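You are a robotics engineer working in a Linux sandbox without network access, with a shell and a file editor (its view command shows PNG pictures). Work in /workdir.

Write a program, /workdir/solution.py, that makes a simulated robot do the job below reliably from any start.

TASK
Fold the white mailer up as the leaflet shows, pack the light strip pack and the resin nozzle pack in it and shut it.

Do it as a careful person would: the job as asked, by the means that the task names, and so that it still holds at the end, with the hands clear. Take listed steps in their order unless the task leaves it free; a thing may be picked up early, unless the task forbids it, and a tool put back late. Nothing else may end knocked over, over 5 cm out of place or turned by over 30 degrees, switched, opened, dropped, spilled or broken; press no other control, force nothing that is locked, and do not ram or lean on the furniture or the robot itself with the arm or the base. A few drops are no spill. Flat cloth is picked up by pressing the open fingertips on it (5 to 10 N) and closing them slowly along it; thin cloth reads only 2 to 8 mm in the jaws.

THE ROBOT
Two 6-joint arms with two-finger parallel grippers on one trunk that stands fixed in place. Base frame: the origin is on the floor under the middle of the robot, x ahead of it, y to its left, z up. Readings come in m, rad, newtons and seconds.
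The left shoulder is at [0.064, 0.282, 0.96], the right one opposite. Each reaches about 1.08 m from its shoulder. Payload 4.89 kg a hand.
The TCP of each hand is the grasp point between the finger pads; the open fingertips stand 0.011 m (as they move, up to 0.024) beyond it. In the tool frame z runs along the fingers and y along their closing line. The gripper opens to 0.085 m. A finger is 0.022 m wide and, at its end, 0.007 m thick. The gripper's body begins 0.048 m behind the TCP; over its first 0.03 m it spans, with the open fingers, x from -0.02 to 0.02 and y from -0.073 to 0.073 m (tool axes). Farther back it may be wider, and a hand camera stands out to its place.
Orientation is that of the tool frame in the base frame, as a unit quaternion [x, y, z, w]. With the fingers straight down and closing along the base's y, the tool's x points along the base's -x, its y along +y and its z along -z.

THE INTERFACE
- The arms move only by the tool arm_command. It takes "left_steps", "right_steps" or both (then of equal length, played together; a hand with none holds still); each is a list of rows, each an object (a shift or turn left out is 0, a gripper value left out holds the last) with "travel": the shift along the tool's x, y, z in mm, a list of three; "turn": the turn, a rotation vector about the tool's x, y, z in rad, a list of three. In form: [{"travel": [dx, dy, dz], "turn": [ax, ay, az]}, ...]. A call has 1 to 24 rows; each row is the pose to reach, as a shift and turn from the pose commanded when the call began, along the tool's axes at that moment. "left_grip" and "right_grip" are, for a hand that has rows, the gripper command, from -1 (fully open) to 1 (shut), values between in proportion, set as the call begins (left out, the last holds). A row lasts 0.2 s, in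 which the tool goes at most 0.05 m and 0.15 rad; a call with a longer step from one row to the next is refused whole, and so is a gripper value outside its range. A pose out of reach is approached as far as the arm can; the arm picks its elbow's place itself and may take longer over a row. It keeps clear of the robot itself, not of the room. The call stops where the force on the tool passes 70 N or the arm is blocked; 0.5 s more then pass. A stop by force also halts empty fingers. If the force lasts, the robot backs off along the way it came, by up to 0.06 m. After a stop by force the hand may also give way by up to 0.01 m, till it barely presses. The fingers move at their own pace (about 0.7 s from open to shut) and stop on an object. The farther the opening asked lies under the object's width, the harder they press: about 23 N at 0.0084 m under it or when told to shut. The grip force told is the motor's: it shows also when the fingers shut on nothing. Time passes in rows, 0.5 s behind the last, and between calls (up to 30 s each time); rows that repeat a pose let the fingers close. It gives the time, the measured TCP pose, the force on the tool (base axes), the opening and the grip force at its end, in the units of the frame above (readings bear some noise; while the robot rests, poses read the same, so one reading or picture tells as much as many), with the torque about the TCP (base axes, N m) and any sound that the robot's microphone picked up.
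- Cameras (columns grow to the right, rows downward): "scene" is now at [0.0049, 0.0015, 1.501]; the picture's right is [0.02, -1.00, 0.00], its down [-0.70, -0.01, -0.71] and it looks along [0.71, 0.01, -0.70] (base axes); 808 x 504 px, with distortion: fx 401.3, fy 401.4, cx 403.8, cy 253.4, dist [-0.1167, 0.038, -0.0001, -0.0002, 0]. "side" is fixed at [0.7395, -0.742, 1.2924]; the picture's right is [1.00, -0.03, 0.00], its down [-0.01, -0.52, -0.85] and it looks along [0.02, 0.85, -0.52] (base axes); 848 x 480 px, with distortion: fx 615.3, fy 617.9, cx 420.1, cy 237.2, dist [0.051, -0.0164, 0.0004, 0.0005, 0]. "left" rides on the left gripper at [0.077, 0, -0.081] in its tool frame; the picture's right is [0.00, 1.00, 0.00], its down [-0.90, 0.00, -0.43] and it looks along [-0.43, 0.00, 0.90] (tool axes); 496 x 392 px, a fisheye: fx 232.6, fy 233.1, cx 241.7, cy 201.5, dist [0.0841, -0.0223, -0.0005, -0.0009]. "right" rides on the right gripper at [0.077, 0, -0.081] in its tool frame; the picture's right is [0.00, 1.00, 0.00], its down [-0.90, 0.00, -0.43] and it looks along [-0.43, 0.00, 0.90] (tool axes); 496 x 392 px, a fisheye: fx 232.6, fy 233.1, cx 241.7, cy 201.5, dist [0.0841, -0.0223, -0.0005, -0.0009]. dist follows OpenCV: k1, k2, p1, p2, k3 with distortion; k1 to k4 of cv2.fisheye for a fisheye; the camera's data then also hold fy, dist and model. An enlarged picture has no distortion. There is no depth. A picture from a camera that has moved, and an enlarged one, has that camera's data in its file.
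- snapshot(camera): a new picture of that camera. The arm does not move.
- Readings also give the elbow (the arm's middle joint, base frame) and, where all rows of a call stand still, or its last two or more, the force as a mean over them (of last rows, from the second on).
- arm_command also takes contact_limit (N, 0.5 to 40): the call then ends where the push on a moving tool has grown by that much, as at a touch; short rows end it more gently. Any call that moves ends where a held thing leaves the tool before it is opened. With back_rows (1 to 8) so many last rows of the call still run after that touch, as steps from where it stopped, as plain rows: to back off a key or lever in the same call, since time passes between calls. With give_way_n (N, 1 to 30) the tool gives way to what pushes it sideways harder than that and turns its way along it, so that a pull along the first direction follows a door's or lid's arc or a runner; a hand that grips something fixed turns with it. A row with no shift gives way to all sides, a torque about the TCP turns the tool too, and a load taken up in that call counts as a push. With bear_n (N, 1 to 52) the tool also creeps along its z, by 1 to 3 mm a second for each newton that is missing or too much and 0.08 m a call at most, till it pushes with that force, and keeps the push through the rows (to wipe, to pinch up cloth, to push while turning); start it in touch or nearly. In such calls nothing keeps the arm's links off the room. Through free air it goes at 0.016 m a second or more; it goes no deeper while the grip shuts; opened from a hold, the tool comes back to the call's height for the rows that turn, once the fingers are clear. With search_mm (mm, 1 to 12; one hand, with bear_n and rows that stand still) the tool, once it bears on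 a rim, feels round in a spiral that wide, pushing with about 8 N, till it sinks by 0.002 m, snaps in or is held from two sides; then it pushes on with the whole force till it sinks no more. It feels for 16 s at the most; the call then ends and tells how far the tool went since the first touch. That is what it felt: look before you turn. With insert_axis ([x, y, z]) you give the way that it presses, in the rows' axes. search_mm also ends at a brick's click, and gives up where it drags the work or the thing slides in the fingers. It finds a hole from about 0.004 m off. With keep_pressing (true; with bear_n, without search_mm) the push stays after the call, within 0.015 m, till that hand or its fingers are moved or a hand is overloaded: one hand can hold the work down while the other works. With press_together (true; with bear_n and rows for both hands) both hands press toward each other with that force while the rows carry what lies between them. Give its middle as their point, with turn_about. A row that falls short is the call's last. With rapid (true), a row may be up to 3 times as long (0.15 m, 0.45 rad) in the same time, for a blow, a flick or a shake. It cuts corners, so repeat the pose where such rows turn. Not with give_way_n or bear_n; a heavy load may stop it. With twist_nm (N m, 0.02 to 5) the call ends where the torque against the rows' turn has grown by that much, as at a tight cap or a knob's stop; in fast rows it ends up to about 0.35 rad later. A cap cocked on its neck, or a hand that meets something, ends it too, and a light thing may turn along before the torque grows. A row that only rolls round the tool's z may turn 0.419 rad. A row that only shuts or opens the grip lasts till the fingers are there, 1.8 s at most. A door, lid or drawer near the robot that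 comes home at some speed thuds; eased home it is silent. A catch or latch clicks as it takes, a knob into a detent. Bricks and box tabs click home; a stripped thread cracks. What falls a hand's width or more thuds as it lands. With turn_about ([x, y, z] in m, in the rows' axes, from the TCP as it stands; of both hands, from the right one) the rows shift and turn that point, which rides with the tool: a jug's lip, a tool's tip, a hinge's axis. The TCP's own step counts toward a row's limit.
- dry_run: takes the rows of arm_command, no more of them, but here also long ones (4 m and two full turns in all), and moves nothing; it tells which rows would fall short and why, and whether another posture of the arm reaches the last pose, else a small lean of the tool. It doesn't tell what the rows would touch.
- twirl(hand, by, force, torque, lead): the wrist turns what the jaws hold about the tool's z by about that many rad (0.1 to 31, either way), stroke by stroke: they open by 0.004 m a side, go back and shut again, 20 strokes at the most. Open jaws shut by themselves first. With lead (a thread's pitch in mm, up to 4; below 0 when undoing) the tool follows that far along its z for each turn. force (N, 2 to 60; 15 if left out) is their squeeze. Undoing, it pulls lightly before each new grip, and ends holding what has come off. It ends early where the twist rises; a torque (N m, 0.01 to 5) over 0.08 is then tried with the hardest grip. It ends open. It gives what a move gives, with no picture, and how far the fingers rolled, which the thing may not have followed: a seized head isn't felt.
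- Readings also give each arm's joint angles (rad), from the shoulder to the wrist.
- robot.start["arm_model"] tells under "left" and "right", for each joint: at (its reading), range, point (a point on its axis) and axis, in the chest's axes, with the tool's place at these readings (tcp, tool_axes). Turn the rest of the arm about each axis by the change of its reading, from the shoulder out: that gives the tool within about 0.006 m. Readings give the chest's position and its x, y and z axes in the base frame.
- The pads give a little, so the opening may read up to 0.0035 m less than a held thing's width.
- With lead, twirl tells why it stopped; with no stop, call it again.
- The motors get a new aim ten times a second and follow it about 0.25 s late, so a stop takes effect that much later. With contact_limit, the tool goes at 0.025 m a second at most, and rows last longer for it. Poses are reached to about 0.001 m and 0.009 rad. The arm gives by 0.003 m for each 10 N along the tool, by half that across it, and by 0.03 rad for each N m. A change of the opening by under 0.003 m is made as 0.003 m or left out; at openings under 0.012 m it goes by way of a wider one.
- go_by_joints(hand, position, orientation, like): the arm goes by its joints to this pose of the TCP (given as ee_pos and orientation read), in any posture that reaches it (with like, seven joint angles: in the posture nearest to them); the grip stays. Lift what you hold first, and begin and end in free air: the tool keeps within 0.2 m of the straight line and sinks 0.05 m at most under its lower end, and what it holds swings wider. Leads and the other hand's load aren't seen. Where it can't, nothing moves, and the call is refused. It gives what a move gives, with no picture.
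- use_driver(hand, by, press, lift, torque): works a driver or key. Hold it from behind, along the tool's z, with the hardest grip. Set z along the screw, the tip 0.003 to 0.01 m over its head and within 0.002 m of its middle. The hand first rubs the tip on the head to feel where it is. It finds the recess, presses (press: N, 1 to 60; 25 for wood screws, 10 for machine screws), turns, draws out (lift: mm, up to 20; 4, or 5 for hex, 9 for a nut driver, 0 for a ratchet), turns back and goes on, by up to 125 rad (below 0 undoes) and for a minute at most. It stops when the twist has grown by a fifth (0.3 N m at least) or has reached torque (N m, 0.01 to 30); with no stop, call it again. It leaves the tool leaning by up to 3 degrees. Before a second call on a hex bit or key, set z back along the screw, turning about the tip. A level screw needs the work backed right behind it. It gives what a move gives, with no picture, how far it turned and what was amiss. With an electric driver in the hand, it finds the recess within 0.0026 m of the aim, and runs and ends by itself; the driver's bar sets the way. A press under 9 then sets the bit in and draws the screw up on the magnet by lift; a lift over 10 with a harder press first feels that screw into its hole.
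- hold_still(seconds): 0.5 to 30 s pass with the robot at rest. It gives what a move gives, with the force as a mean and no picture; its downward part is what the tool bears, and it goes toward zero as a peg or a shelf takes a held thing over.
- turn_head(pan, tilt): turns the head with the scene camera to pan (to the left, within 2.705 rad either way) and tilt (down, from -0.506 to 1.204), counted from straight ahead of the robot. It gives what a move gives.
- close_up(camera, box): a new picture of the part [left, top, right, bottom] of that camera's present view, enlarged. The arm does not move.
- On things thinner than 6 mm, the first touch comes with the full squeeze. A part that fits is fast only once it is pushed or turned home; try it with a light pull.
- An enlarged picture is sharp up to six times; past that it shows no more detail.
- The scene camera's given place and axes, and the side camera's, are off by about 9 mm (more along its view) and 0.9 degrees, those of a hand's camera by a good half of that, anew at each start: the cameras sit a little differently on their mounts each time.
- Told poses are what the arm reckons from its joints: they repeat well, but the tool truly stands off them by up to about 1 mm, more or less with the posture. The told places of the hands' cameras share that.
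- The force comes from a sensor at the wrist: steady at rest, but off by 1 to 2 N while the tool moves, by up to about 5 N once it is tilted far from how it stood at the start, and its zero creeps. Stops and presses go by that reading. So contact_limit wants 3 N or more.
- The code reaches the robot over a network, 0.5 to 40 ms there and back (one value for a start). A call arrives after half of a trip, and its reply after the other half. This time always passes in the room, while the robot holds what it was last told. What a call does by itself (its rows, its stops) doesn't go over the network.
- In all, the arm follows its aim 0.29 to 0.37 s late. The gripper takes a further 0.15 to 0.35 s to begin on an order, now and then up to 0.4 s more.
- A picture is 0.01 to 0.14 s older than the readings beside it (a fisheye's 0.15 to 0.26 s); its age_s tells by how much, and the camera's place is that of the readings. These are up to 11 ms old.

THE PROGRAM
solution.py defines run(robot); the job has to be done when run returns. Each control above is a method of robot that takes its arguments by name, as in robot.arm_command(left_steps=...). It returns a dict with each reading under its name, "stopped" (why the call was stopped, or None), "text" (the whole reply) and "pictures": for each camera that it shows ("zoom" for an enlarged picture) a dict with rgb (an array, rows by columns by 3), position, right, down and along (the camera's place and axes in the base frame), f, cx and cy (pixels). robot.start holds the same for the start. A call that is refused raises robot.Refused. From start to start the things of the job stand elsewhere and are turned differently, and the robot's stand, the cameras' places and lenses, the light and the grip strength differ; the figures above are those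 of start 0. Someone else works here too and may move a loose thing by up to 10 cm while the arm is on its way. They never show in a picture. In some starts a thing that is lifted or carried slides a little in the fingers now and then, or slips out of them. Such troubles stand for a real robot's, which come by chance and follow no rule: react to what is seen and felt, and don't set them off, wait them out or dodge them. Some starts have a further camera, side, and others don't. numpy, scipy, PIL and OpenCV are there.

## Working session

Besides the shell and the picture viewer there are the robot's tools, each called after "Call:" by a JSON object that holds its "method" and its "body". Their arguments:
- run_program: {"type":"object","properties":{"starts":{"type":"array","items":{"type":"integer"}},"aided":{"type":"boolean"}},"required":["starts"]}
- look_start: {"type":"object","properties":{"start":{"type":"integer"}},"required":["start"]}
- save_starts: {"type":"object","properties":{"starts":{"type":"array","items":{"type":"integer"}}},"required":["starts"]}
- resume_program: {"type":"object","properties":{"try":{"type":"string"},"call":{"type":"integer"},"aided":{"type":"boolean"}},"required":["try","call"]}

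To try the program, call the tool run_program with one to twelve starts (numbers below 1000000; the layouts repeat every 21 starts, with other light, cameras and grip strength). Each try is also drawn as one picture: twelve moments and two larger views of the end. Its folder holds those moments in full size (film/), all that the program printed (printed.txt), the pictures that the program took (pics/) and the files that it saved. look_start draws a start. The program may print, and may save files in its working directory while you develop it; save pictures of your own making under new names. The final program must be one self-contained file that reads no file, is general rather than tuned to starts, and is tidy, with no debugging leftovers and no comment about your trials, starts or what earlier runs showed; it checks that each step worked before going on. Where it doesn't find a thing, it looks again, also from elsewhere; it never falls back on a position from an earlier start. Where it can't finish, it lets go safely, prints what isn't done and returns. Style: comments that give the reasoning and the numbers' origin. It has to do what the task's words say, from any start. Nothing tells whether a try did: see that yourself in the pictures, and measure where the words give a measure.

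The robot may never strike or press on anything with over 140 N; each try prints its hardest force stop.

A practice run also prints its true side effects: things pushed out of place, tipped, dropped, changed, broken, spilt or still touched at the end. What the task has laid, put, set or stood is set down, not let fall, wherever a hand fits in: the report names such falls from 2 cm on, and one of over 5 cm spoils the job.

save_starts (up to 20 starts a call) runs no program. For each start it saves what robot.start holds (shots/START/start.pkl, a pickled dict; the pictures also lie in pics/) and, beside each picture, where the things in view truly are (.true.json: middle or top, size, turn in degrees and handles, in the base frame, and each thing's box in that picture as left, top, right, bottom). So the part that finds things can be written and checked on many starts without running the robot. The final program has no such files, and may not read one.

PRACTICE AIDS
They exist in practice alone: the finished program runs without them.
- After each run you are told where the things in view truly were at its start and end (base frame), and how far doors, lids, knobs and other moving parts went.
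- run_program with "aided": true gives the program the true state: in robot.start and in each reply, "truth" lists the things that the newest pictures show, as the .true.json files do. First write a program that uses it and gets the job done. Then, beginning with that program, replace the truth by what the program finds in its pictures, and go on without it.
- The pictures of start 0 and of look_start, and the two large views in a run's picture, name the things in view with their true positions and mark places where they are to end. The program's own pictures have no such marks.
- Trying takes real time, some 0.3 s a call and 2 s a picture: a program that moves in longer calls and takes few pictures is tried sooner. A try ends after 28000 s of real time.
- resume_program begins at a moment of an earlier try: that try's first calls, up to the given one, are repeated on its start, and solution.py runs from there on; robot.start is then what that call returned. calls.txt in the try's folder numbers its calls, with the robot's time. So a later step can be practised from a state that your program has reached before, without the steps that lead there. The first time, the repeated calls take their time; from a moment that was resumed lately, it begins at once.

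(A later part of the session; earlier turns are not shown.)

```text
truly, at the start (base frame, m): white mailer middle [0.712, -0.062, 0.731], turned -89.0 degrees; light strip pack middle [0.804, -0.348, 0.738], turned -162.0 degrees; white mailer inside top [0.716, -0.062, 0.733], turned -89.0 degrees; resin nozzle pack middle [0.934, -0.288, 0.738], turned 143.0 degrees; white mailer left front ear middle [0.628, 0.045, 0.731], turned to -0.0 degrees (shut 90.0, open 0.0); white mailer left inner wall middle [0.708, 0.121, 0.731], turned to 0.0 degrees (shut 90.0, open 0.0); white mailer left wall top middle [0.709, 0.089, 0.731], turned to 0.0 degrees (shut 90.0, open 0.0); white mailer left outer wall middle [0.71, 0.056, 0.731], turned to -0.0 degrees (shut 90.0, open 0.0); white mailer right inner wall middle [0.717, -0.245, 0.731], turned to 0.0 degrees (shut 90.0, open 0.0); white mailer right front ear middle [0.633, -0.172, 0.731], turned to -0.0 degrees (shut 90.0, open 0.0); white mailer front wall middle [0.629, -0.064, 0.731], turned to 0.0 degrees (shut 90.0, open 0.0); white mailer right wall top middle [0.716, -0.213, 0.731], turned to 0.0 degrees (shut 90.0, open 0.0); white mailer left back ear middle [0.792, 0.049, 0.731], turned to 0.0 degrees (shut 90.0, open 0.0); white mailer right outer wall middle [0.715, -0.18, 0.731], turned to -0.0 degrees (shut 90.0, open 0.0); white mailer back wall middle [0.796, -0.06, 0.731], turned to -0.0 degrees (shut 90.0, open 0.0); white mailer right back ear middle [0.797, -0.168, 0.731], turned to 0.0 degrees (shut 90.0, open 0.0)
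truly, at the end (base frame, m): white mailer middle [0.704, -0.004, 0.731], turned -92.0 degrees; light strip pack middle [0.702, -0.051, 0.741], turned 176.0 degrees; white mailer inside top [0.708, -0.004, 0.733], turned -92.0 degrees; resin nozzle pack middle [0.705, 0.015, 0.741], turned 177.0 degrees; water bottle middle [0.36, -0.75, 0.976], turned 180.0 degrees; blue polish bottle middle [0.67, 0.675, 0.767], turned -90.0 degrees; duster middle [0.836, 0.415, 0.746], its own corners [[0.791, 0.52, 0.733], [0.886, 0.459, 0.733], [0.779, 0.321, 0.733], [0.861, 0.412, 0.747]], 27% lying open; white paint jar middle [0.48, -0.76, 0.69], turned -105.0 degrees
truly, parts that move: white mailer left front ear turns from 90 (shut) to 0 (open) degrees: -0 at the start, -25.6 to 145.7 on the way, 89.5 at the end; white mailer left inner wall turns from 90 (shut) to 0 (open) degrees: 0 at the start, 0 to 112.8 on the way, 89.3 at the end; white mailer left wall top turns from 90 (shut) to 0 (open) degrees: 0 at the start, -0.2 to 91.4 on the way, 90 at the end; white mailer left outer wall turns from 90 (shut) to 0 (open) degrees: -0 at the start, -0 to 91.6 on the way, 89.5 at the end; white mailer right inner wall turns from 90 (shut) to 0 (open) degrees: 0 at the start, 0 to 102.8 on the way, 88.9 at the end; white mailer right front ear turns from 90 (shut) to 0 (open) degrees: -0 at the start, -25.6 to 147.1 on the way, 89.5 at the end; white mailer front wall turns from 90 (shut) to 0 (open) degrees: 0 at the start, 0 to 145.6 on the way, 89.4 at the end; white mailer right wall top turns from 90 (shut) to 0 (open) degrees: 0 at the start, -0.1 to 99.5 on the way, 90.4 at the end
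The mailer is folded, packed and shut.

start 17: the program ran to its end; ended at 920 s after 458 calls; force stops 0; side effects: none; picture: runs/059_start17/film.png
truly, at the start (base frame, m): white mailer middle [0.707, 0.073, 0.732], turned -97.0 degrees; light strip pack middle [0.676, -0.297, 0.738], turned 178.0 degrees; white mailer inside top [0.711, 0.072, 0.733], turned -97.0 degrees; resin nozzle pack middle [0.865, -0.172, 0.738], turned 127.0 degrees; white mailer left front ear middle [0.638, 0.19, 0.732], turned to -0.0 degrees (shut 90.0, open 0.0); white mailer front wall middle [0.624, 0.082, 0.732], turned to -0.0 degrees (shut 90.0, open 0.0); white mailer left outer wall middle [0.72, 0.19, 0.732], turned to 0.9 degrees (shut 90.0, open 0.0); white mailer right front ear middle [0.613, -0.026, 0.732], turned to 0.0 degrees (shut 90.0, open 0.0); white mailer left wall top middle [0.724, 0.223, 0.732], turned to 0.1 degrees (shut 90.0, open 0.0); white mailer left inner wall middle [0.728, 0.255, 0.733], turned to 0.1 degrees (shut 90.0, open 0.0); white mailer right inner wall middle [0.686, -0.109, 0.732], turned to 0.0 degrees (shut 90.0, open 0.0); white mailer right outer wall middle [0.693, -0.044, 0.732], turned to 0.0 degrees (shut 90.0, open 0.0); white mailer left back ear middle [0.801, 0.171, 0.731], turned to 0.0 degrees (shut 90.0, open 0.0); white mailer back wall middle [0.79, 0.063, 0.731], turned to 0.0 degrees (shut 90.0, open 0.0); white mailer right wall top middle [0.69, -0.077, 0.732], turned to -0.0 degrees (shut 90.0, open 0.0)
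truly, at the end (base frame, m): white mailer middle [0.704, 0.048, 0.731], turned -89.0 degrees; light strip pack middle [0.706, 0.003, 0.741], turned -178.0 degrees; white mailer inside top [0.708, 0.048, 0.733], turned -89.0 degrees; resin nozzle pack middle [0.705, 0.068, 0.741], turned -179.0 degrees; water bottle middle [0.36, -0.7, 0.976], turned 180.0 degrees; blue polish bottle middle [0.67, 0.725, 0.767], turned -90.0 degrees; white paint jar middle [0.48, -0.71, 0.69], turned -105.0 degrees; duster middle [0.836, 0.465, 0.746], its own corners [[0.791, 0.57, 0.733], [0.886, 0.509, 0.733], [0.779, 0.371, 0.733], [0.861, 0.462, 0.747]], 27% lying open; white mailer left wall top middle [0.703, 0.133, 0.791], turned to 86.3 degrees (shut 90.0, open 0.0); white mailer left front ear middle [0.673, 0.132, 0.76], turned to 89.5 degrees (shut 90.0, open 0.0)
truly, parts that move: white mailer left front ear turns from 90 (shut) to 0 (open) degrees: -0 at the start, -18.6 to 148.3 on the way, 89.5 at the end; white mailer front wall turns from 90 (shut) to 0 (open) degrees: -0 at the start, -0 to 143 on the way, 89.5 at the end; white mailer left outer wall turns from 90 (shut) to 0 (open) degrees: 0.9 at the start, 0 to 92.5 on the way, 89.5 at the end; white mailer right front ear turns from 90 (shut) to 0 (open) degrees: 0 at the start, -18.6 to 145.3 on the way, 89.5 at the end; white mailer left wall top turns from 90 (shut) to 0 (open) degrees: 0.1 at the start, -0.2 to 87.7 on the way, 86.3 at the end; white mailer left inner wall turns from 90 (shut) to 0 (open) degrees: 0.1 at the start, 0 to 118.1 on the way, 93 at the end; white mailer right inner wall turns from 90 (shut) to 0 (open) degrees: 0 at the start, 0 to 108.8 on the way, 89.7 at the end; white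 mailer right outer wall turns from 90 (shut) to 0 (open) degrees: 0 at the start, 0 to 90.4 on the way, 89.5 at the end
While trying to lay the blank at the table's edge: the pack has slipped out of the jaws.
The mailer is folded, packed and shut.

start 18: the program ran to its end; ended at 905 s after 443 calls; force stops 0; side effects: none; picture: runs/059_start18/film.png
truly, at the start (base frame, m): white mailer middle [0.736, -0.046, 0.731], turned -88.0 degrees; light strip pack middle [0.85, -0.219, 0.738], turned 156.0 degrees; white mailer inside top [0.74, -0.046, 0.733], turned -88.0 degrees; resin nozzle pack middle [0.882, -0.322, 0.738], turned 66.0 degrees; white mailer left front ear middle [0.649, 0.059, 0.731], turned to -0.0 degrees (shut 90.0, open 0.0); white mailer left wall top middle [0.73, 0.105, 0.731], turned to 0.0 degrees (shut 90.0, open 0.0); white mailer left inner wall middle [0.728, 0.137, 0.731], turned to 0.0 degrees (shut 90.0, open 0.0); white mailer left outer wall middle [0.731, 0.072, 0.731], turned to -0.0 degrees (shut 90.0, open 0.0); white mailer front wall middle [0.652, -0.049, 0.731], turned to 0.0 degrees (shut 90.0, open 0.0); white mailer right inner wall middle [0.743, -0.229, 0.731], turned to 0.0 degrees (shut 90.0, open 0.0); white mailer right wall top middle [0.742, -0.197, 0.731], turned to 0.0 degrees (shut 90.0, open 0.0); white mailer left back ear middle [0.813, 0.066, 0.731], turned to 0.0 degrees (shut 90.0, open 0.0); white mailer right front ear middle [0.658, -0.158, 0.731], turned to -0.0 degrees (shut 90.0, open 0.0); white mailer right outer wall middle [0.74, -0.164, 0.731], turned to -0.0 degrees (shut 90.0, open 0.0); white mailer back wall middle [0.819, -0.043, 0.731], turned to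 -0.0 degrees (shut 90.0, open 0.0); white mailer right back ear middle [0.822, -0.151, 0.731], turned to 0.0 degrees (shut 90.0, open 0.0)
truly, at the end (base frame, m): white mailer middle [0.7, -0.004, 0.731], turned -89.0 degrees; light strip pack middle [0.699, -0.05, 0.741], turned -177.0 degrees; white mailer inside top [0.704, -0.004, 0.733], turned -89.0 degrees; resin nozzle pack middle [0.697, 0.016, 0.741], turned 2.0 degrees; water bottle middle [0.36, -0.75, 0.976], turned -180.0 degrees; blue polish bottle middle [0.67, 0.675, 0.767], turned -90.0 degrees; duster middle [0.836, 0.416, 0.746], its own corners [[0.791, 0.52, 0.733], [0.886, 0.46, 0.733], [0.779, 0.322, 0.733], [0.861, 0.412, 0.747]], 27% lying open
truly, parts that move: white mailer left front ear turns from 90 (shut) to 0 (open) degrees: -0 at the start, -13.5 to 150.7 on the way, 89.5 at the end; white mailer left wall top turns from 90 (shut) to 0 (open) degrees: 0 at the start, -0.2 to 87.5 on the way, 86.2 at the end; white mailer left inner wall turns from 90 (shut) to 0 (open) degrees: 0 at the start, 0 to 118.3 on the way, 93.1 at the end; white mailer left outer wall turns from 90 (shut) to 0 (open) degrees: -0 at the start, -0 to 92.5 on the way, 89.5 at the end; white mailer front wall turns from 90 (shut) to 0 (open) degrees: 0 at the start, 0 to 141.3 on the way, 89.4 at the end; white mailer right inner wall turns from 90 (shut) to 0 (open) degrees: 0 at the start, 0 to 109 on the way, 87.8 at the end; white mailer right wall top turns from 90 (shut) to 0 (open) degrees: 0 at the start, -0.1 to 99.5 on the way, 91.5 at the end; white mailer left back ear turns from 90 (shut) to 0 (open) degrees: 0 at the start, -14.9 to 146.1 on the way, 89.5 at the end
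The mailer is folded, packed and shut.

start 19: the program ran to its end; ended at 893 s after 443 calls; force stops 1, the hardest at 70 N; side effects: none; picture: runs/059_start19/film.png
truly, at the start (base frame, m): white mailer middle [0.713, -0.119, 0.731], turned -95.0 degrees; light strip pack middle [0.823, -0.401, 0.738], turned -132.0 degrees; white mailer inside top [0.717, -0.119, 0.733], turned -95.0 degrees; resin nozzle pack middle [0.955, -0.394, 0.738], turned -32.0 degrees; white mailer left front ear middle [0.641, -0.003, 0.731], turned to -0.0 degrees (shut 90.0, open 0.0); white mailer right front ear middle [0.622, -0.22, 0.731], turned to -0.0 degrees (shut 90.0, open 0.0); white mailer right inner wall middle [0.697, -0.301, 0.731], turned to 0.0 degrees (shut 90.0, open 0.0); white mailer front wall middle [0.631, -0.111, 0.731], turned to 0.0 degrees (shut 90.0, open 0.0); white mailer left outer wall middle [0.724, -0.001, 0.731], turned to -0.0 degrees (shut 90.0, open 0.0); white mailer left wall top middle [0.727, 0.032, 0.731], turned to 0.0 degrees (shut 90.0, open 0.0); white mailer right wall top middle [0.7, -0.269, 0.731], turned to 0.0 degrees (shut 90.0, open 0.0); white mailer left inner wall middle [0.729, 0.064, 0.731], turned to 0.0 degrees (shut 90.0, open 0.0); white mailer right outer wall middle [0.703, -0.236, 0.731], turned to -0.0 degrees (shut 90.0, open 0.0); white mailer left back ear middle [0.805, -0.018, 0.731], turned to 0.0 degrees (shut 90.0, open 0.0); white mailer back wall middle [0.797, -0.126, 0.731], turned to -0.0 degrees (shut 90.0, open 0.0); white mailer right back ear middle [0.786, -0.234, 0.731], turned to 0.0 degrees (shut 90.0, open 0.0)
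truly, at the end (base frame, m): white mailer middle [0.706, -0.022, 0.731], turned -89.0 degrees; light strip pack middle [0.708, -0.066, 0.741], turned -177.0 degrees; white mailer inside top [0.71, -0.022, 0.733], turned -89.0 degrees; resin nozzle pack middle [0.707, -0.002, 0.741], turned 2.0 degrees; blue polish bottle middle [0.67, 0.625, 0.767], turned -90.0 degrees; duster middle [0.836, 0.366, 0.746], its own corners [[0.791, 0.47, 0.733], [0.886, 0.41, 0.733], [0.779, 0.272, 0.733], [0.861, 0.362, 0.747]], 27% lying open; white paint jar cap middle [0.48, -0.81, 0.707], turned -105.0 degrees; white paint jar middle [0.48, -0.81, 0.69], turned -105.0 degrees
truly, parts that move: white mailer left front ear turns from 90 (shut) to 0 (open) degrees: -0 at the start, -14.4 to 144.9 on the way, 89.5 at the end; white mailer right front ear turns from 90 (shut) to 0 (open) degrees: -0 at the start, -14.4 to 146.8 on the way, 89.5 at the end; white mailer right inner wall turns from 90 (shut) to 0 (open) degrees: 0 at the start, 0 to 104 on the way, 88.7 at the end; white mailer front wall turns from 90 (shut) to 0 (open) degrees: 0 at the start, 0 to 141.8 on the way, 89.5 at the end; white mailer left outer wall turns from 90 (shut) to 0 (open) degrees: -0 at the start, -0 to 91.7 on the way, 89.5 at the end; white mailer left wall top turns from 90 (shut) to 0 (open) degrees: 0 at the start, -0.2 to 89.4 on the way, 88 at the end; white mailer right wall top turns from 90 (shut) to 0 (open) degrees: 0 at the start, -0.1 to 99.5 on the way, 90.6 at the end; white mailer left inner wall turns from 90 (shut) to 0 (open) degrees: 0 at the start, 0 to 120 on the way, 91.3 at the end
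While trying to fold the front and back walls: a hand was stopped (stopped in row 7 (right hand): the force on the tool passed its limit at 70 N (the readings are from after the stop); the commanded pose is now the measured one).
The mailer is folded, packed and shut.

start 20: the program ran to its end; ended at 26 s after 32 calls; force stops 0; side effects: none; picture: runs/059_start20/film.png
truly, at the start (base frame, m): white mailer middle [0.562, 0.62, 0.731], turned 3.0 degrees; light strip pack middle [0.7, 0.292, 0.738], turned -156.0 degrees; white mailer inside top [0.562, 0.624, 0.733], turned 3.0 degrees; resin nozzle pack middle [0.764, 0.414, 0.738], turned -177.0 degrees; white mailer left inner wall middle [0.38, 0.61, 0.731], turned to 0.0 degrees (shut 90.0, open 0.0); white mailer left front ear middle [0.458, 0.532, 0.731], turned to -0.0 degrees (shut 90.0, open 0.0); white mailer left wall top middle [0.412, 0.612, 0.731], turned to 0.0 degrees (shut 90.0, open 0.0); white mailer left outer wall middle [0.445, 0.614, 0.731], turned to -0.0 degrees (shut 90.0, open 0.0); water bottle middle [0.75, -0.17, 0.976], turned -135.0 degrees; white mailer left back ear middle [0.45, 0.696, 0.731], turned to 0.0 degrees (shut 90.0, open 0.0); white mailer front wall middle [0.567, 0.536, 0.731], turned to 0.0 degrees (shut 90.0, open 0.0); white mailer back wall middle [0.558, 0.703, 0.731], turned to -0.0 degrees (shut 90.0, open 0.0); white mailer left lid wing middle [0.456, 0.78, 0.731], turned to 0.0 degrees (shut 90.0, open 0.0); white mailer right front ear middle [0.675, 0.543, 0.731], turned to -0.0 degrees (shut 90.0, open 0.0); white mailer lid middle [0.554, 0.785, 0.731], turned to -0.0 degrees (shut 90.0, open 0.0)
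truly, at the end (base frame, m): white mailer middle [0.562, 0.62, 0.731], turned 3.0 degrees; light strip pack middle [0.7, 0.292, 0.738], turned -156.0 degrees; white mailer inside top [0.562, 0.624, 0.733], turned 3.0 degrees; resin nozzle pack middle [0.764, 0.414, 0.738], turned -177.0 degrees; white mailer front wall middle [0.567, 0.536, 0.731], turned to 0.0 degrees (shut 90.0, open 0.0); white mailer left front ear middle [0.458, 0.532, 0.731], turned to -0.0 degrees (shut 90.0, open 0.0); white mailer right front ear middle [0.675, 0.543, 0.731], turned to -0.0 degrees (shut 90.0, open 0.0); white mailer left outer wall middle [0.445, 0.614, 0.731], turned to -0.0 degrees (shut 90.0, open 0.0); white mailer left wall top middle [0.412, 0.612, 0.731], turned to 0.0 degrees (shut 90.0, open 0.0); white mailer right outer wall middle [0.68, 0.625, 0.731], turned to -0.0 degrees (shut 90.0, open 0.0); white mailer left inner wall middle [0.38, 0.61, 0.731], turned to 0.0 degrees (shut 90.0, open 0.0); white mailer back wall middle [0.558, 0.703, 0.731], turned to -0.0 degrees (shut 90.0, open 0.0); white mailer right wall top middle [0.713, 0.627, 0.731], turned to 0.0 degrees (shut 90.0, open 0.0); white mailer left back ear middle [0.45, 0.696, 0.731], turned to 0.0 degrees (shut 90.0, open 0.0); white mailer right inner wall middle [0.745, 0.629, 0.731], turned to 0.0 degrees (shut 90.0, open 0.0); white mailer right back ear middle [0.667, 0.707, 0.731], turned to 0.0 degrees (shut 90.0, open 0.0)
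truly, parts that move: white mailer left inner wall turns from 90 (shut) to 0 (open) degrees: 0 at the start, 0 to 0 on the way, 0 at the end; white mailer left front ear turns from 90 (shut) to 0 (open) degrees: -0 at the start, -0 to -0 on the way, -0 at the end; white mailer left wall top turns from 90 (shut) to 0 (open) degrees: 0 at the start, 0 to 0 on the way, 0 at the end; white mailer left outer wall turns from 90 (shut) to 0 (open) degrees: -0 at the start, -0 to -0 on the way, -0 at the end; white mailer left back ear turns from 90 (shut) to 0 (open) degrees: 0 at the start, 0 to 0 on the way, 0 at the end; white mailer front wall turns from 90 (shut) to 0 (open) degrees: 0 at the start, 0 to 0 on the way, 0 at the end; white mailer back wall turns from 90 (shut) to 0 (open) degrees: -0 at the start, -0 to -0 on the way, -0 at the end; white mailer left lid wing turns from 90 (shut) to 0 (open) degrees: 0 at the start, 0 to 0 on the way, 0 at the end
While trying to lay the blank at the table's edge: the flat mailer is not to be seen.
While trying to lay the blank at the table's edge: the flat mailer is not to be seen.
While trying to lay the blank at the table's edge: the flat mailer is not to be seen.
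```

```bash
cd /workdir && cat src/c_bench.py
```

```text
# ------------------------------------------------------------------------------------------------
# Looking, holding and shifting

SHOULDER = {RIGHT: np.array([60, -420, 0]), LEFT: np.array([60, 420, 0])}
SQUARE = Frame([0, 0, 0], -90)
# No point of the flat blank lies farther than 230 mm from this one.
BLANK_MIDDLE = np.array([0, 46, 0])


def from_shoulder(side, point):
    return (point - SHOULDER[side]) * [1, 1, 0]


class Bench:
    """What is known of the scene, and the plain moves. These are given in the mailer's frame,
    with u counting toward the side of the hand that moves."""

    def __init__(self, robot):
        self.hands = Hands(robot)
        self.eyes = Eyes(self.hands)
        self.box = SQUARE
        self.folds = dict.fromkeys(list(PANELS)[1:], 0.0)
        self.unsure = set()
        self.table = None

    # ---- moving

    def go(self, side, *poses, opening=None, **options):
        way = [self.box.pose(pose, side) for pose in poses] or [self.hands.aim[side]]
        return self.hands.move({side: way}, None if opening is None else {side: opening}, **options)

    def here(self, side, shift=(0, 0, 0)):
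        point, axes = self.box.local_pose(self.hands.aim[side], side)
        return point + shift, axes

    def over(self, side, place, height):
        """The pose with the fingertips this high over a place on the table (base frame), the hand facing ahead."""
        frame = Frame([*place[:2], self.box.origin[2]], -90)
        return self.box.local_pose(frame.pose(tips_at(height * Z, attitude(back=-15), 40), side), side)

    def bear(self, side, force, *poses, **options):
        down = self.hands.aim[side][1].T @ -Z
        self.go(side, *poses, bear_n=force, insert_axis=down.tolist(), **options)

    def travel(self, side, pose, opening, height=200):
        """Up, across and down again."""
        start = self.here(side)
        way = [(np.array([p[0], p[1], max(p[2], height)]), r) for p, r in (start, pose)]
        if start[0][2] < height - 1:
            self.go(side, way[0])
        # The wrist cannot turn through its back: a wide turn goes by way of the camera facing the robot.
        if np.linalg.norm(rotvec(start[1].T @ pose[1])) > np.radians(120):
            way.insert(1, ((way[0][0] + way[1][0]) / 2, self.over(side, Z, 0)[1]))
        self.go(side, *way[1:], pose, opening=opening, still=1)

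    def open_jaws(self, side, opening):
        """Opens a hand that was under load, and takes where it then stands as its aim."""
        self.go(side, opening=opening, still=4)
        self.hands.aim[side] = self.hands.pose(side)

    def park(self, *sides):
        """Beside the work and out of the scene camera's view, above all that stands on the table."""
        ways = {side: [SQUARE.pose((np.array([490, 540, 990]), attitude()), side)] for side in sides}
        self.hands.move({side: way for side, way in ways.items()
                         if np.linalg.norm(way[0][0] - self.hands.aim[side][0]) > 2})

    def press(self, side, force, depth=18):
        if not self.go(side, self.here(side, (0, 0, -depth)), step=3, contact_limit=6):
            raise Trouble("the holding hand found nothing to press on")
        self.bear(side, force, still=8, keep_pressing=True)
        self.touched(self.hands.pose(side), self.hands.opening(side))  #dev

    def approach(self, side, pose, opening, height):
        """Goes to a pose just short of the mailer, and sees to it that the mailer is still there."""
        self.travel(side, pose, opening, height)
        self.check_place()

    def feel_to(self, side, pose, limit):
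        """A last stretch through what should be free air; it ends at a push of `limit` newtons."""
        if self.go(side, pose, step=5, contact_limit=limit):
            raise Trouble("something is in the hand's way")

    def hold(self, side, u, v, axes, opening, force, height=150):
        """Presses the card on the table with both fingertips, and keeps pressing."""
        self.approach(side, tips_at((u, v, 75), axes, opening), opening, height)
        self.feel_to(side, tips_at((u, v, 12), axes, opening), 12)
        self.press(side, force)
        self.check_place()

    def pinch(self, side, name):
        self.go(side, opening=0, still=5)
        if self.hands.opening(side) < 1.5:
            raise Trouble(f"the {name} is not in the jaws")

    def let_go(self, side, *shifts):
        """Lifts a hand that has pressed. Its aim lay below where it stood, so it is read anew in free air."""
        self.go(side, self.here(side, (0, 0, 35)), step=10, still=1)
        self.hands.aim[side] = self.hands.pose(side)
        if shifts:
            self.go(side, *[self.here(side, shift) for shift in shifts])

    def withdraw(self):
        """From wherever they are, the hands put down what they hold, let go and back out along their fingers."""
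        hands = self.hands
        hands.aim = {side: hands.pose(side) for side in HAND}
        if hands.carrying and hands.read(RIGHT, "grip_force") > 1:
            with suppress(Trouble):
                point, axes = self.here(RIGHT)
                if not self.flat() and point[0] < 170:
                    # From over the box, the pack goes back to the table beside it.
                    self.carry(*[(np.array([u, point[1], z]), axes) for u, z in ((point[0], 110), (235, 110), (235, 55))])
                self.set_down()
        hands.carrying = False
        # The hand that holds the card down goes last, or the other would push the mailer away.
        for side in sorted(HAND, key=lambda side: hands.force(side)[2]):
            with suppress(Trouble):
                self.open_jaws(side, min(hands.opening(side) + 16, 85))
                point, axes = self.here(side)
                if point[0] < 400:
                    point = point - 70 * axes[:, 2]
                    self.go(side, (point, axes), (np.r_[point[:2], max(point[2], 200)], axes), step=20)
        with suppress(Trouble):
            self.park(*HAND)

    # ---- looking

    def look(self, *creases):
        """Finds the mailer anew, and the angles of the creases named and of those bent since the last look."""
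        creases = [crease for crease in self.folds if crease in creases or crease in self.unsure]
        # Taken end for end, the flat blank still fits 70 % of its edges; a wrong place of the box fits 40 %.
        enough = 0.8 if self.flat() else 0.68
        box, results = self.box, []
        for reach, swing in ((0, 0), (150, 45), (200, 180)):
            if reach:
                yaws = self.box.yaw + np.arange(-swing, swing, 5)
                box = search_mailer(self.eyes.shot("scene"), self.box, self.folds, reach, yaws)
            camera = self.eyes.zoom(np.vstack(Mailer(box, self.folds).outlines()))
            results.append(track(camera, box, self.folds, creases))
            if results[-1][0] < 0.8 and 5 < self.folds["back"] < 50:
                # Half creased, the blank may have tipped over on its lid, with the base in the air.
                results.append(track(camera, box, {**self.folds, "base": self.folds["back"]}, creases))
            share, found, folds = max(results, key=lambda result: result[0])
            self.seen(camera, creases, found, folds, share)  #dev
            if share > enough:
                break
        # A weaker fit counts only as the best of all three searches.
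        if share < enough - 0.18:
            raise Trouble("the mailer is not to be seen")
        self.box, self.folds, self.unsure = found, {crease: folds[crease] for crease in self.folds}, set()

    def check_place(self, *creases, mm=10):
        """Looks, and gives up the present move if the mailer is not where that move was planned for."""
        before = self.box
        self.look(*creases)
        if not self.box.near(before, mm, mm / 2):
            raise Trouble("the mailer has been moved")

    def expect(self, folds):
        """Notes where creases should come to rest. The next look measures them."""
        self.folds.update(folds)
        self.unsure.update(folds)

    def flat(self):
        return self.folds["front"] < 20 and self.folds["back"] < 8

    def find_blank(self):
        """A first, rough place for the blank: on a table of the usual height, where the head looks or beside it."""
        pan, tilt = self.hands.reply["head pan, tilt"]
        for aside in (0, 0.4, -0.4):
            if aside:
                self.hands.robot.turn_head(pan=pan + aside, tilt=tilt)
            camera = self.eyes.shot("scene")
            centre = camera.drop_to(730, camera.position + camera.axes[:, 2])
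            box = search_mailer(camera, Frame(centre, 0), {}, 350, range(0, 360, 5))
            picture = self.eyes.zoom(np.vstack(Mailer(box, {}).outlines())).picture
            share, box, error = first_fit(picture, box, self.eyes.errors["scene"])
            if share > 0.78:
                self.box, self.eyes.errors["scene"] = box, error
                return
        raise Trouble("the flat mailer is not to be seen")

    def calibrate(self):
        """Fits the blank's place and both cameras' mounts to three views of the hand's camera and one of the head's.

        The hand's views lie far apart and are turned against each other, so that an error of
        its mount shows as a disagreement between them, not as a shift of the blank.
        """
        middle = self.box.point(BLANK_MIDDLE)
        over = Frame([min(middle[0], 800), min(middle[1], 30), middle[2]], -90)
        first = self.eyes.zoom(np.vstack(Mailer(self.box, {}).outlines()))
        pictures = []
        for place, axes in (((130, -30, 170), attitude(out=20, back=-10, spin=80)),
                            ((-60, -30, 180), attitude(back=-10, spin=-80)), ((0, -90, 170), attitude(back=-15))):
            self.travel(RIGHT, self.box.local_pose(over.pose((np.array(place), axes), RIGHT), RIGHT), 85, 0)
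            self.go(RIGHT, still=1)
            pictures.append(self.eyes.shot("right").picture)
        self.park(RIGHT)
        self.look()
        share, before, _ = track(first, self.box, {}, [])
        if share < 0.6 or not self.box.near(before, 3, 1):
            raise Trouble("the mailer has been moved")
        rough = search_mailer(Camera(pictures[-1], self.eyes.errors["right"]), self.box, {}, 45,
                              self.box.yaw + np.arange(-4, 5, 2), cell=2)
        scene_error = self.eyes.errors["scene"] + np.r_[0, 0, 0, (rough.origin - self.box.origin) @ first.axes]

        def scenes(x):
            blank = Mailer(Frame(x[:3], x[3]), {})
            return [(Camera(picture, x[4:10]), blank) for picture in pictures] + [(Camera(first.picture, x[10:]), blank)]

        spread = [10, 10, 15, 3] + [0.5] * 3 + [4] * 3 + [0.9] * 3 + [12] * 3
        x = fit(scenes, np.r_[rough.origin, rough.yaw, self.eyes.errors["right"], scene_error], spread,
                (14, 14, 8, 5, 3, 2, 2))
        self.calibrated(pictures, first, x, scenes)  #dev
        if any(found < 0.5 * expected for found, expected in (agreement(*pair) for pair in scenes(x))):
            raise Trouble("the cameras do not agree on the blank's place")
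        self.box = Frame(x[:3], x[3])
        self.eyes.errors = {"right": x[4:10], "scene": x[10:]}
        if not self.eyes.greys:
            self.eyes.greys = {"right": table_grey(*scenes(x)[2]), "scene": table_grey(*scenes(x)[3])}

    # ---- shifting the mailer

    def grip_point(self):
        return BLANK_MIDDLE if self.flat() else -3 * V

    def slide(self, goal):
        """The standing front wall is a handle: pinched by its middle, the box goes just where the hand goes."""
        c, s = cos_sin(self.folds["front"])
        axes = attitude(back=self.folds["front"] - 90, spin=90)
        grip, above = (tips_at((0, -54 - height * c, 1.4 + height * s), axes) for height in (30, 95))
        self.approach(RIGHT, above, 30, 120)
        self.feel_to(RIGHT, grip, 8)
        self.pinch(RIGHT, "front wall")
        self.box = goal
        self.go(RIGHT, grip, step=12, still=2)
        self.go(RIGHT, opening=30, still=4)
        self.go(RIGHT, above, (above[0] + [120, 0, 50], axes), step=25)
        self.park(RIGHT)

    def ways_to(self, goal):
        """Three ways, as rows of x, y, z (of the grip point) and yaw: to where it can turn, the turn, and the rest.

        On the spot, the table holds the wide card against turning better than two fingertips turn it.
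        Once the card slides, little of that friction is left: so it is turned while it goes in circles.
        """
        def line(a, b):
            return np.linspace(a, b, 2 + int(np.linalg.norm((b - a)[:2]) / 20))

        swing = wrap(goal.yaw - self.box.yaw)
        start = np.r_[self.box.point(self.grip_point()), self.box.yaw]
        end = goal.point(self.grip_point())
        pivot = start.copy()
        if self.flat() and (abs(swing) > 10 or abs(start[1] - end[1]) > 30):
            # Here the blank is off the mat, the table carries it all round, and the leaflet's foot is out of its way.
            pivot[:2] = min(self.table.front + 185, self.table.back - 280, 830), end[1]
        circles = int(np.ceil((abs(swing) - 0.7) / 12))
        turning = [pivot]
        for t in np.linspace(0, 1, 12 * circles + 1)[1:]:
            c, s = cos_sin(135 + 360 * circles * t)
            turning.append(pivot + [14 + 20 * c, -14 + 20 * s, 0, swing * t])
        return line(start, pivot), np.array(turning), line(turning[-1], np.r_[end, turning[-1][3]])

    def frame_at(self, row):
        return Frame(row[:3] - turn(Z, row[3]) @ self.grip_point(), row[3])

    def drag(self, side, way):
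        """Slides the mailer under two fingertips: rubber grips the card better than the card grips the table."""
        # The wrist has room for 84 degrees of the card's turn, half on each side of straight ahead.
        way = way[np.abs(way[:, 3] - way[0, 3]) <= 84]
        # The pads creep: the card follows by 94 % of the way and two thirds of the turn. The arm gives by 2 mm.
        hand_way = way[0] + (way - way[0]) * [1.06, 1.06, 1, 1.5]
        hand_way[-1, :2] += 2 * unit(way[-1, :2] - way[-2, :2])
        axes = turn(Z, side * wrap(-90 - (hand_way[0, 3] + hand_way[-1, 3]) / 2)) @ attitude(back=-15)
        self.hold(side, 0, self.grip_point()[1], axes, 85 if self.flat() else 50, 14, height=110)
        pose = self.here(side)
        self.bear(side, 14, *[self.box.local_pose(self.frame_at(row).pose(pose, side), side) for row in hand_way],
                  step=13, still=3)
        self.box = self.frame_at(way[-1])
        self.let_go(side, (0, 0, 70))
        self.park(side)

    def duster_on_blank(self):
        """If the duster lies on the flat blank: a place beside the blank where it can be held."""
        middle = self.box.point(BLANK_MIDDLE)
        camera = self.eyes.zoom(middle + [(250, -50, 0), (-250, -50, 0), (250, 400, 0), (-250, 400, 0)])
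        grid = plan_grid(middle - 400, middle + 400, middle[2] + 12, 5)
        pixels = camera.project(grid)
        cloth = sample(coloured(camera, "duster", self.eyes.greys["scene"]), pixels) * camera.shows(pixels)
        gap = cKDTree(self.box.point(EDGE_POINT[EDGE_CUT])[:, :2]).query(grid[..., :2])[0]
        touch = grid[(cv2.erode(cloth, np.ones((3, 3), "u1")) > 0) & (gap < 4)]
        places = grid[(cv2.erode(cloth, np.ones((9, 9), "u1")) > 0) & (gap > 40)]
        if len(touch) and len(places):
            return places[np.linalg.norm(places - touch.mean(0), axis=1).argmin()]
        return None

    def bring_to(self, x, y, slack):
        """Squares the mailer to the table, with its base's middle at this place. `slack`: mm in u and v, degrees."""
        goal = Frame([x, y, self.box.origin[2]], -90)
        for _ in range(12):
            self.look()
            off, swing = goal.local(self.box.origin), abs(wrap(self.box.yaw - goal.yaw))
            if (np.abs([*off[:2], swing]) < slack).all():
                return
            self.park(*HAND)
            if self.folds["front"] > 60:
                self.slide(goal)
                continue
            ways = self.ways_to(goal)
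            if self.clear_packs(list(map(self.frame_at, np.vstack(ways)))):
                continue
            duster = self.duster_on_blank() if len(ways[0]) > 2 else None
            if duster is not None:
                # The duster would come along: it is held in its place while the blank is drawn out.
                self.travel(LEFT, self.over(LEFT, duster, 45), 30)
                self.press(LEFT, 20, depth=52)
                self.drag(RIGHT, ways[0])
                self.let_go(LEFT, (0, 0, 70))
                self.park(LEFT)
            else:
                # How far a wide turn came out has to be seen before the mailer goes near the edge.
                self.drag(LEFT if ways[0][0, 1] > 150 else RIGHT, np.vstack(ways[:2] if swing > 10 else ways))
        raise Trouble("the mailer does not follow the hand")

    # ---- handling the packs

    def find_pack(self, name):
        """The pack's frame, v along it. The head looks first, then the hand from above."""
        height = self.box.origin[2]
        for misfit, pack in find_packs(self.eyes.zoom(self.table.corners), name, self.eyes.greys["scene"], height):
            if misfit < 3 and self.table.carries(pack.origin):
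                return pack
        for ahead in (100, 280):
            self.travel(RIGHT, self.over(RIGHT, (min(self.table.front + ahead, 900), self.table.right + 170), 180), 85)
            pack = self.pack_under_hand(name, height)
            if pack and self.table.carries(pack.origin):
                return pack
        raise Trouble(f"the {name} is not to be seen")

    def pack_under_hand(self, name, height):
        self.go(RIGHT, still=1)
        camera = self.eyes.shot("right")
        found = find_packs(camera, name, self.eyes.greys["right"], height)
        self.pack_seen(camera, name, height, found)  #dev
        return found[0][1] if found and found[0][0] < 3 else None

    def over_pack(self, pack, z):
        """The pose with the fingertips z above the pack's underside.

        The hand leans 15 degrees along the pack, as it must in the box to clear the lid. An upright
        hand reaches 900 mm, and 4.7 mm more for each degree that it leans: far off it leans sideways, too.
        """
        outward = from_shoulder(RIGHT, pack.origin)
        across, along, _ = unit(outward) @ pack.axes
        lacking = np.linalg.norm(outward) - 875 - 4.7 * 15 * along
        out = -np.sign(across) * np.clip(lacking / 4.7 / max(abs(across), 0.3), 0, 10)
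        return self.box.local_pose(pack.pose(tips_at((0, 3, z), attitude(out=out, back=-15), 48), RIGHT), RIGHT)

    def pick(self, name, pack):
        outward = from_shoulder(RIGHT, pack.origin)
        yaw = np.degrees(np.arctan2(outward[1], outward[0])) - 90
        for _ in range(3):
            aimed = Frame(pack.origin, yaw + wrap(pack.yaw - yaw, 180))
            self.travel(RIGHT, self.over_pack(aimed, 65), 66, height=110)
            # The hand's own picture is the more exact, and shows whether the pack is still there.
            pack = self.pack_under_hand(name, aimed.origin[2])
            if pack is None:
                raise Trouble(f"the {name} is not where it was")
            pack = Frame(pack.origin, aimed.yaw + wrap(pack.yaw - aimed.yaw, 180))
            if pack.near(aimed, 12, 10):
                break
        else:
            raise Trouble(f"the {name} does not stay in its place")
        self.go(RIGHT, self.over_pack(pack, 28), step=15)
        if self.go(RIGHT, self.over_pack(pack, 9), step=4, contact_limit=7):
            raise Trouble(f"the fingers find no room beside the {name}")
        # 2 mm under the carton's width gives about 4 N: enough to carry it, too little to dent it.
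        self.go(RIGHT, opening=46, still=6)
        self.log('grip %.1f %.1f' % (self.hands.opening(RIGHT), self.hands.read(RIGHT, 'grip_force')))  #dev
        if self.hands.read(RIGHT, "grip_force") < 1.5:
            raise Trouble(f"the {name} is not in the jaws")
        self.hands.carrying = True
        self.carry(self.here(RIGHT, (0, 0, 24)), step=8)

    def carry(self, *poses, step=20):
        self.go(RIGHT, *poses, step=step)
        if self.hands.read(RIGHT, "grip_force") < 1:
            raise Trouble("the pack has slipped out of the jaws")

    def set_down(self):
        """Lowers the pack till it stands on something, and lets go. A touch high up has to be felt twice."""
        point, axes = self.here(RIGHT)
        lowest = np.r_[point[:2], 6 + tip_depth(48) * -axes[2, 2]], axes
        for _ in range(2):
            if not self.go(RIGHT, lowest, step=4, contact_limit=5) or self.here(RIGHT)[0][2] < lowest[0][2] + 8:
                break
        self.hands.carrying = False
        self.go(RIGHT, opening=54, still=4)
        self.go(RIGHT, (np.r_[point[:2], 110], axes), step=12)

    def clear_packs(self, way):
        """Moves a pack to the right that lies in the flat blank's way or under the working hands. True if it did."""
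        if not self.flat():
            return False
        goal = way[-1]
        edges = [frame.point(EDGE_POINT[EDGE_CUT]) for frame in way]
        now, swept = cKDTree(edges[0]), cKDTree(np.vstack(edges))

        def room(pack):
            """The side flap ends at u = 213 mm, and a hand that leans outward needs 25 mm more."""
            rim = pack.point(np.vstack([PACK[::2], PACK[::2] * [1, 0, 0]]))
            # A pack that the blank only leaves behind may lie as close as it likes.
            needed = min(20, now.query(rim)[0].min() - 2)
            return min(swept.query(rim)[0].min() - needed, goal.local(rim)[:, 0].min() - 238)

        packs = {name: self.find_pack(name) for name in PACKS}
        in_way = sorted((name for name in packs if room(packs[name]) < 0),
                        key=lambda name: -goal.local(packs[name].origin)[0])
        if not in_way:
            return False
        spots = [Frame(goal.point((u, v, 0)), -90) for u in range(280, 410, 10) for v in range(40, 330, 10)]
        spots = [spot for spot in spots if spot.origin[1] > self.table.right + 40 and room(spot) > 0
                 and swept.query(spot.point(PACK[::2]))[0].min() > 30
                 and np.linalg.norm(from_shoulder(RIGHT, spot.origin)) < 900]
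        for name in in_way:
            (other,) = (pack for key, pack in packs.items() if key != name)
            free = [spot for spot in spots if not spot.near(other, 110, 360)]
            if free:
                spot = min(free, key=lambda spot: np.linalg.norm(spot.origin - packs[name].origin) - min(room(spot), 15) * 3)
                self.pick(name, packs[name])
                self.carry(self.over_pack(spot, 33))
                self.set_down()
                self.park(RIGHT)
                return True
        raise Trouble(f"there is no free place for the {in_way[0]}")
```

```bash
cd /workdir && cat src/a_core.py
```

```text
import re
from contextlib import suppress
from functools import partial

import cv2
import numpy as np
from scipy.optimize import least_squares
from scipy.spatial import cKDTree
from scipy.spatial.transform import Rotation

U, V, Z = np.eye(3)
RIGHT, LEFT = 1, -1
HAND = {RIGHT: "right", LEFT: "left"}
CARD = 2.8


class Trouble(Exception):
    """A step did not work and cannot be put right."""


def unit(v):
    return np.asarray(v, float) / (np.linalg.norm(v) + 1e-12)


def turn(axis, degrees):
    return Rotation.from_rotvec(unit(axis) * np.radians(degrees)).as_matrix()


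def rotvec(matrix):
    return Rotation.from_matrix(matrix).as_rotvec()


def cos_sin(degrees):
    return np.cos(np.radians(degrees)), np.sin(np.radians(degrees))


def wrap(degrees, period=360):
    return (degrees + period / 2) % period - period / 2


def between(a, b, t):
    """The pose a fraction t of the way from pose a to pose b."""
    swing = Rotation.from_rotvec(rotvec(a[1].T @ b[1]) * t).as_matrix()
    return a[0] + (b[0] - a[0]) * t, a[1] @ swing


class Frame:
    """A frame lying on the table: origin in base mm, yaw of its u axis in degrees."""

    def __init__(self, origin, yaw):
        self.origin = np.array(origin, float)
        self.yaw = yaw
        self.axes = turn(Z, yaw)

    def point(self, local):
        return self.origin + np.asarray(local, float) @ self.axes.T

    def local(self, point):
        return (np.asarray(point, float) - self.origin) @ self.axes

    def near(self, other, mm, degrees):
        return np.linalg.norm((self.origin - other.origin)[:2]) < mm and abs(wrap(self.yaw - other.yaw)) < degrees

    def pose(self, local, side):
        """Poses are written for the right hand; the left hand gets their mirror image."""
        mirror = np.diag([side, 1, 1])
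        return self.point(mirror @ local[0]), self.axes @ mirror @ local[1] @ np.diag([1, side, 1])

    def local_pose(self, pose, side):
        mirror = np.diag([side, 1, 1])
        return mirror @ self.local(pose[0]), mirror @ self.axes.T @ pose[1] @ np.diag([1, side, 1])


def attitude(out=0, back=0, spin=0):
    """Tool axes. At zero the fingers point down and close along u, the camera faces the robot.

    The hand spins about the vertical (camera outward), then leans back (+v) and outward (+u).
    """
    return turn(V, out) @ turn(U, -back) @ turn(Z, spin) @ np.column_stack([-V, -U, -Z])


def tip_depth(opening):
    """How far the fingertips stand beyond the TCP; they swing on 57.5 mm links."""
    return np.sqrt(57.5 ** 2 - (opening / 2 - 5.6) ** 2) - 33.2


def tips_at(point, axes, opening=0, across=0):
    """The pose that puts the fingertips' middle (or a point `across` from it) at `point`."""
    return np.asarray(point, float) - axes @ [0, across, tip_depth(opening)], axes


def fingertip(opening):
    """Corners of the pad and its backing, measured from the middle between the fingertips.

    Shut, both fingers count as one; open, only the inboard finger does the work.
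    """
    half = np.array([(i * x, opening / 2 + y, z) for i in (1, -1)
                     for x, y, z in ((11, 0, 0), (11, 6.5, 0), (7.5, 10, -6), (7.5, 12.5, -10))])
    return half if opening else np.vstack([half, half * [1, -1, 1]])


def touching(point, push, axes, opening=0):
    """The pose in which the fingertip, pushing along `push`, meets the card at `point`.

    `point` lies in the card's mid-plane. The leading corners are averaged softly, so that
    the pose does not jump where one corner takes over from another.
    """
    corners = fingertip(opening) @ axes.T
    lead = corners @ push
    weights = np.exp((lead - lead.max()) / 2)
    contact = weights @ corners / weights.sum()
    return tips_at(point - contact - push * (lead.max() - contact @ push + CARD / 2), axes, opening)


class Hands:
    """Moves both hands through poses given in the base frame (mm)."""

    def __init__(self, robot):
        self.robot = robot
        self.reply = robot.start
        self.clicks = 0
        self.carrying = False
        self.aim = {side: self.pose(side) for side in HAND}

    def read(self, side, name):
        return self.reply[f"{HAND[side]}_{name}"]

    def pose(self, side):
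        return (np.array(self.read(side, "ee_pos")) * 1000,
                Rotation.from_quat(self.read(side, "orientation")).as_matrix())

    def opening(self, side):
        return self.read(side, "grip_width") * 1000

    def force(self, side):
        return np.array(self.reply.get(f"{HAND[side]}_mean force", self.read(side, "ft_force")))

    def arm(self, side):
        """Points along the arm from the elbow to the flange, by the robot's model of its joints."""
        model = self.robot.start["arm_model"][HAND[side]]
        origin, axes, joints = np.array(self.reply["chest position"]), np.eye(3), []
        for angle, at, point, axis in zip(self.read(side, "joint angles"), model["at"], model["point"], model["axis"]):
            joints.append(1000 * (origin + axes @ point))
            swing = turn(axis, np.degrees(angle - at))
            origin, axes = origin + axes @ (point - swing @ point), axes @ swing
        # The last two axes cross 100 mm behind the flange.
        joints.insert(6, joints[6] - 100 * self.pose(side)[1][:, 2])
        return np.vstack([np.linspace(a, b, 12) for a, b in zip(joints[3:], joints[4:])])

    def wait(self, seconds):
        self.reply = self.robot.hold_still(seconds=seconds)

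    def call(self, rows, openings, options):
        """One arm_command. Returns why it stopped, or None."""
        arguments = dict(options)
        for side, poses in rows.items():
            origin, axes = self.aim[side]
            # While a hand bears down, the robot finds the height by itself.
            free = [1, 1, "bear_n" not in options]
            arguments[f"{HAND[side]}_steps"] = [
                {"travel": (axes.T @ ((p - origin) * free)).tolist(), "turn": rotvec(axes.T @ r).tolist()}
                for p, r in poses]
            if side in openings:
                arguments[f"{HAND[side]}_grip"] = float(np.clip(1 - openings[side] / 42.5, -1, 1))
        try:
            self.reply = self.robot.arm_command(**arguments)
        except self.robot.Refused as refusal:
            raise Trouble(f"a move was refused ({refusal})") from refusal
        self.clicks += len(re.findall("click", "".join(re.findall("heard:.*", self.reply["text"]))))
        why = self.reply["stopped"] or ("out of reach" if "out of reach" in self.reply["text"] else None)
        for side, poses in rows.items():
            if why and "row's line" in why:
                row = int(re.search(r"row (\d+)", why).group(1))
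                a, b = ([self.aim[side]] + poses)[row - 1:row + 1]
                way = b[0] - a[0]
                along = (self.pose(side)[0] - a[0]) @ way / max(way @ way, 1e-9)
                self.aim[side] = a[0] + along * way, between(a, b, np.clip(along, 0, 1))[1]
            elif why:
                self.aim[side] = self.pose(side)
            elif "bear_n" in options:
                self.aim[side] = np.r_[poses[-1][0][:2], self.pose(side)[0][2]], poses[-1][1]
            else:
                self.aim[side] = poses[-1]
        return why

    def move(self, ways, openings=None, step=40, still=0, **options):
        """Runs the hands through their waypoints together. True if a contact_limit ended it."""
        rows = {side: [] for side in ways}
        last = {side: self.aim[side] for side in ways}
        for i in range(max(map(len, ways.values()), default=0)):
            goal = {side: way[min(i, len(way) - 1)] for side, way in ways.items()}
            count = 1 + int(max(max(np.linalg.norm(goal[side][0] - last[side][0]) / step,
                                    np.linalg.norm(rotvec(last[side][1].T @ goal[side][1])) / 0.13)
                                for side in ways))
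            for side in ways:
                rows[side] += [between(last[side], goal[side], (k + 1) / count) for k in range(count)]
            last = goal
        rows = {side: poses + poses[-1:] * still for side, poses in rows.items()}
        while any(rows.values()):
            why = self.call({side: poses[:24] for side, poses in rows.items()}, openings or {}, options)
            done = 24
            if why and "as much as was asked" in why:
                return True
            if why and "left the tool" in why and not self.carrying:
                # Letting go of card that was only pressed on is reported in this way, too.
                done = int(re.search(r"row (\d+)", why).group(1))
                rest = {side: poses[done - 1:] for side, poses in rows.items()}
                return self.move(rest, openings, step + 1, **options)
            if why:
                raise Trouble(f"a hand was stopped ({why})")
            rows = {side: poses[done:] for side, poses in rows.items()}
        return False
```

Call:
{"method": "look_start", "body": {"start": 20}}

```text
time_s: 0.0
left_ee_pos: [0.3642, 0.528, 1.0483]
left_orientation: [0.0, 1.0, 0.0, 0.0]
left_ft_force: [0.0, 0.0, 0.0]
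left_ft_torque: [0.0, 0.0, 0.0]
left_grip_width: 0.0851
left_grip_force: 0.0
left_joint angles: [-0.768, -0.478, 0.0, 2.169, 1.691, 1.571, -0.768]
left_elbow: [-0.0759, 0.279, 1.3372]
right_ee_pos: [0.4733, 0.0297, 1.071]
right_orientation: [0.0, 1.0, 0.0, 0.0]
right_ft_force: [0.0, 0.0, 0.0]
right_ft_torque: [0.0, 0.0, 0.0]
right_grip_width: 0.0851
right_grip_force: 0.0
right_joint angles: [0.606, 0.258, 0.0, 1.461, 1.719, 1.571, 0.607]
right_elbow: [0.145, -0.3519, 1.3709]
chest position: [-0.0, 0.0001, 0.9599]
chest axes: [[1.0, 0.0, 0.0], [0.0, 1.0, 0.0], [0.0, 0.0, 1.0]]
head pan, tilt: [0.667, 0.782]
pictures: runs/060_start20/pics/000_scene.png, runs/060_start20/pics/000_right.png, runs/060_start20/pics/000_left.png, runs/060_start20/pics/000_side.png
```

Call:
{"method": "save_starts", "body": {"starts": [20,41,62,83]}}

```text
shots/20: start.pkl, pics/000_scene.true.json, pics/000_right.true.json, pics/000_left.true.json, pics/000_side.true.json
shots/41: start.pkl, pics/000_scene.true.json, pics/000_right.true.json, pics/000_left.true.json, pics/000_side.true.json
shots/62: start.pkl, pics/000_scene.true.json, pics/000_right.true.json, pics/000_left.true.json, pics/000_side.true.json
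shots/83: start.pkl, pics/000_scene.true.json, pics/000_right.true.json, pics/000_left.true.json, pics/000_side.true.json
```

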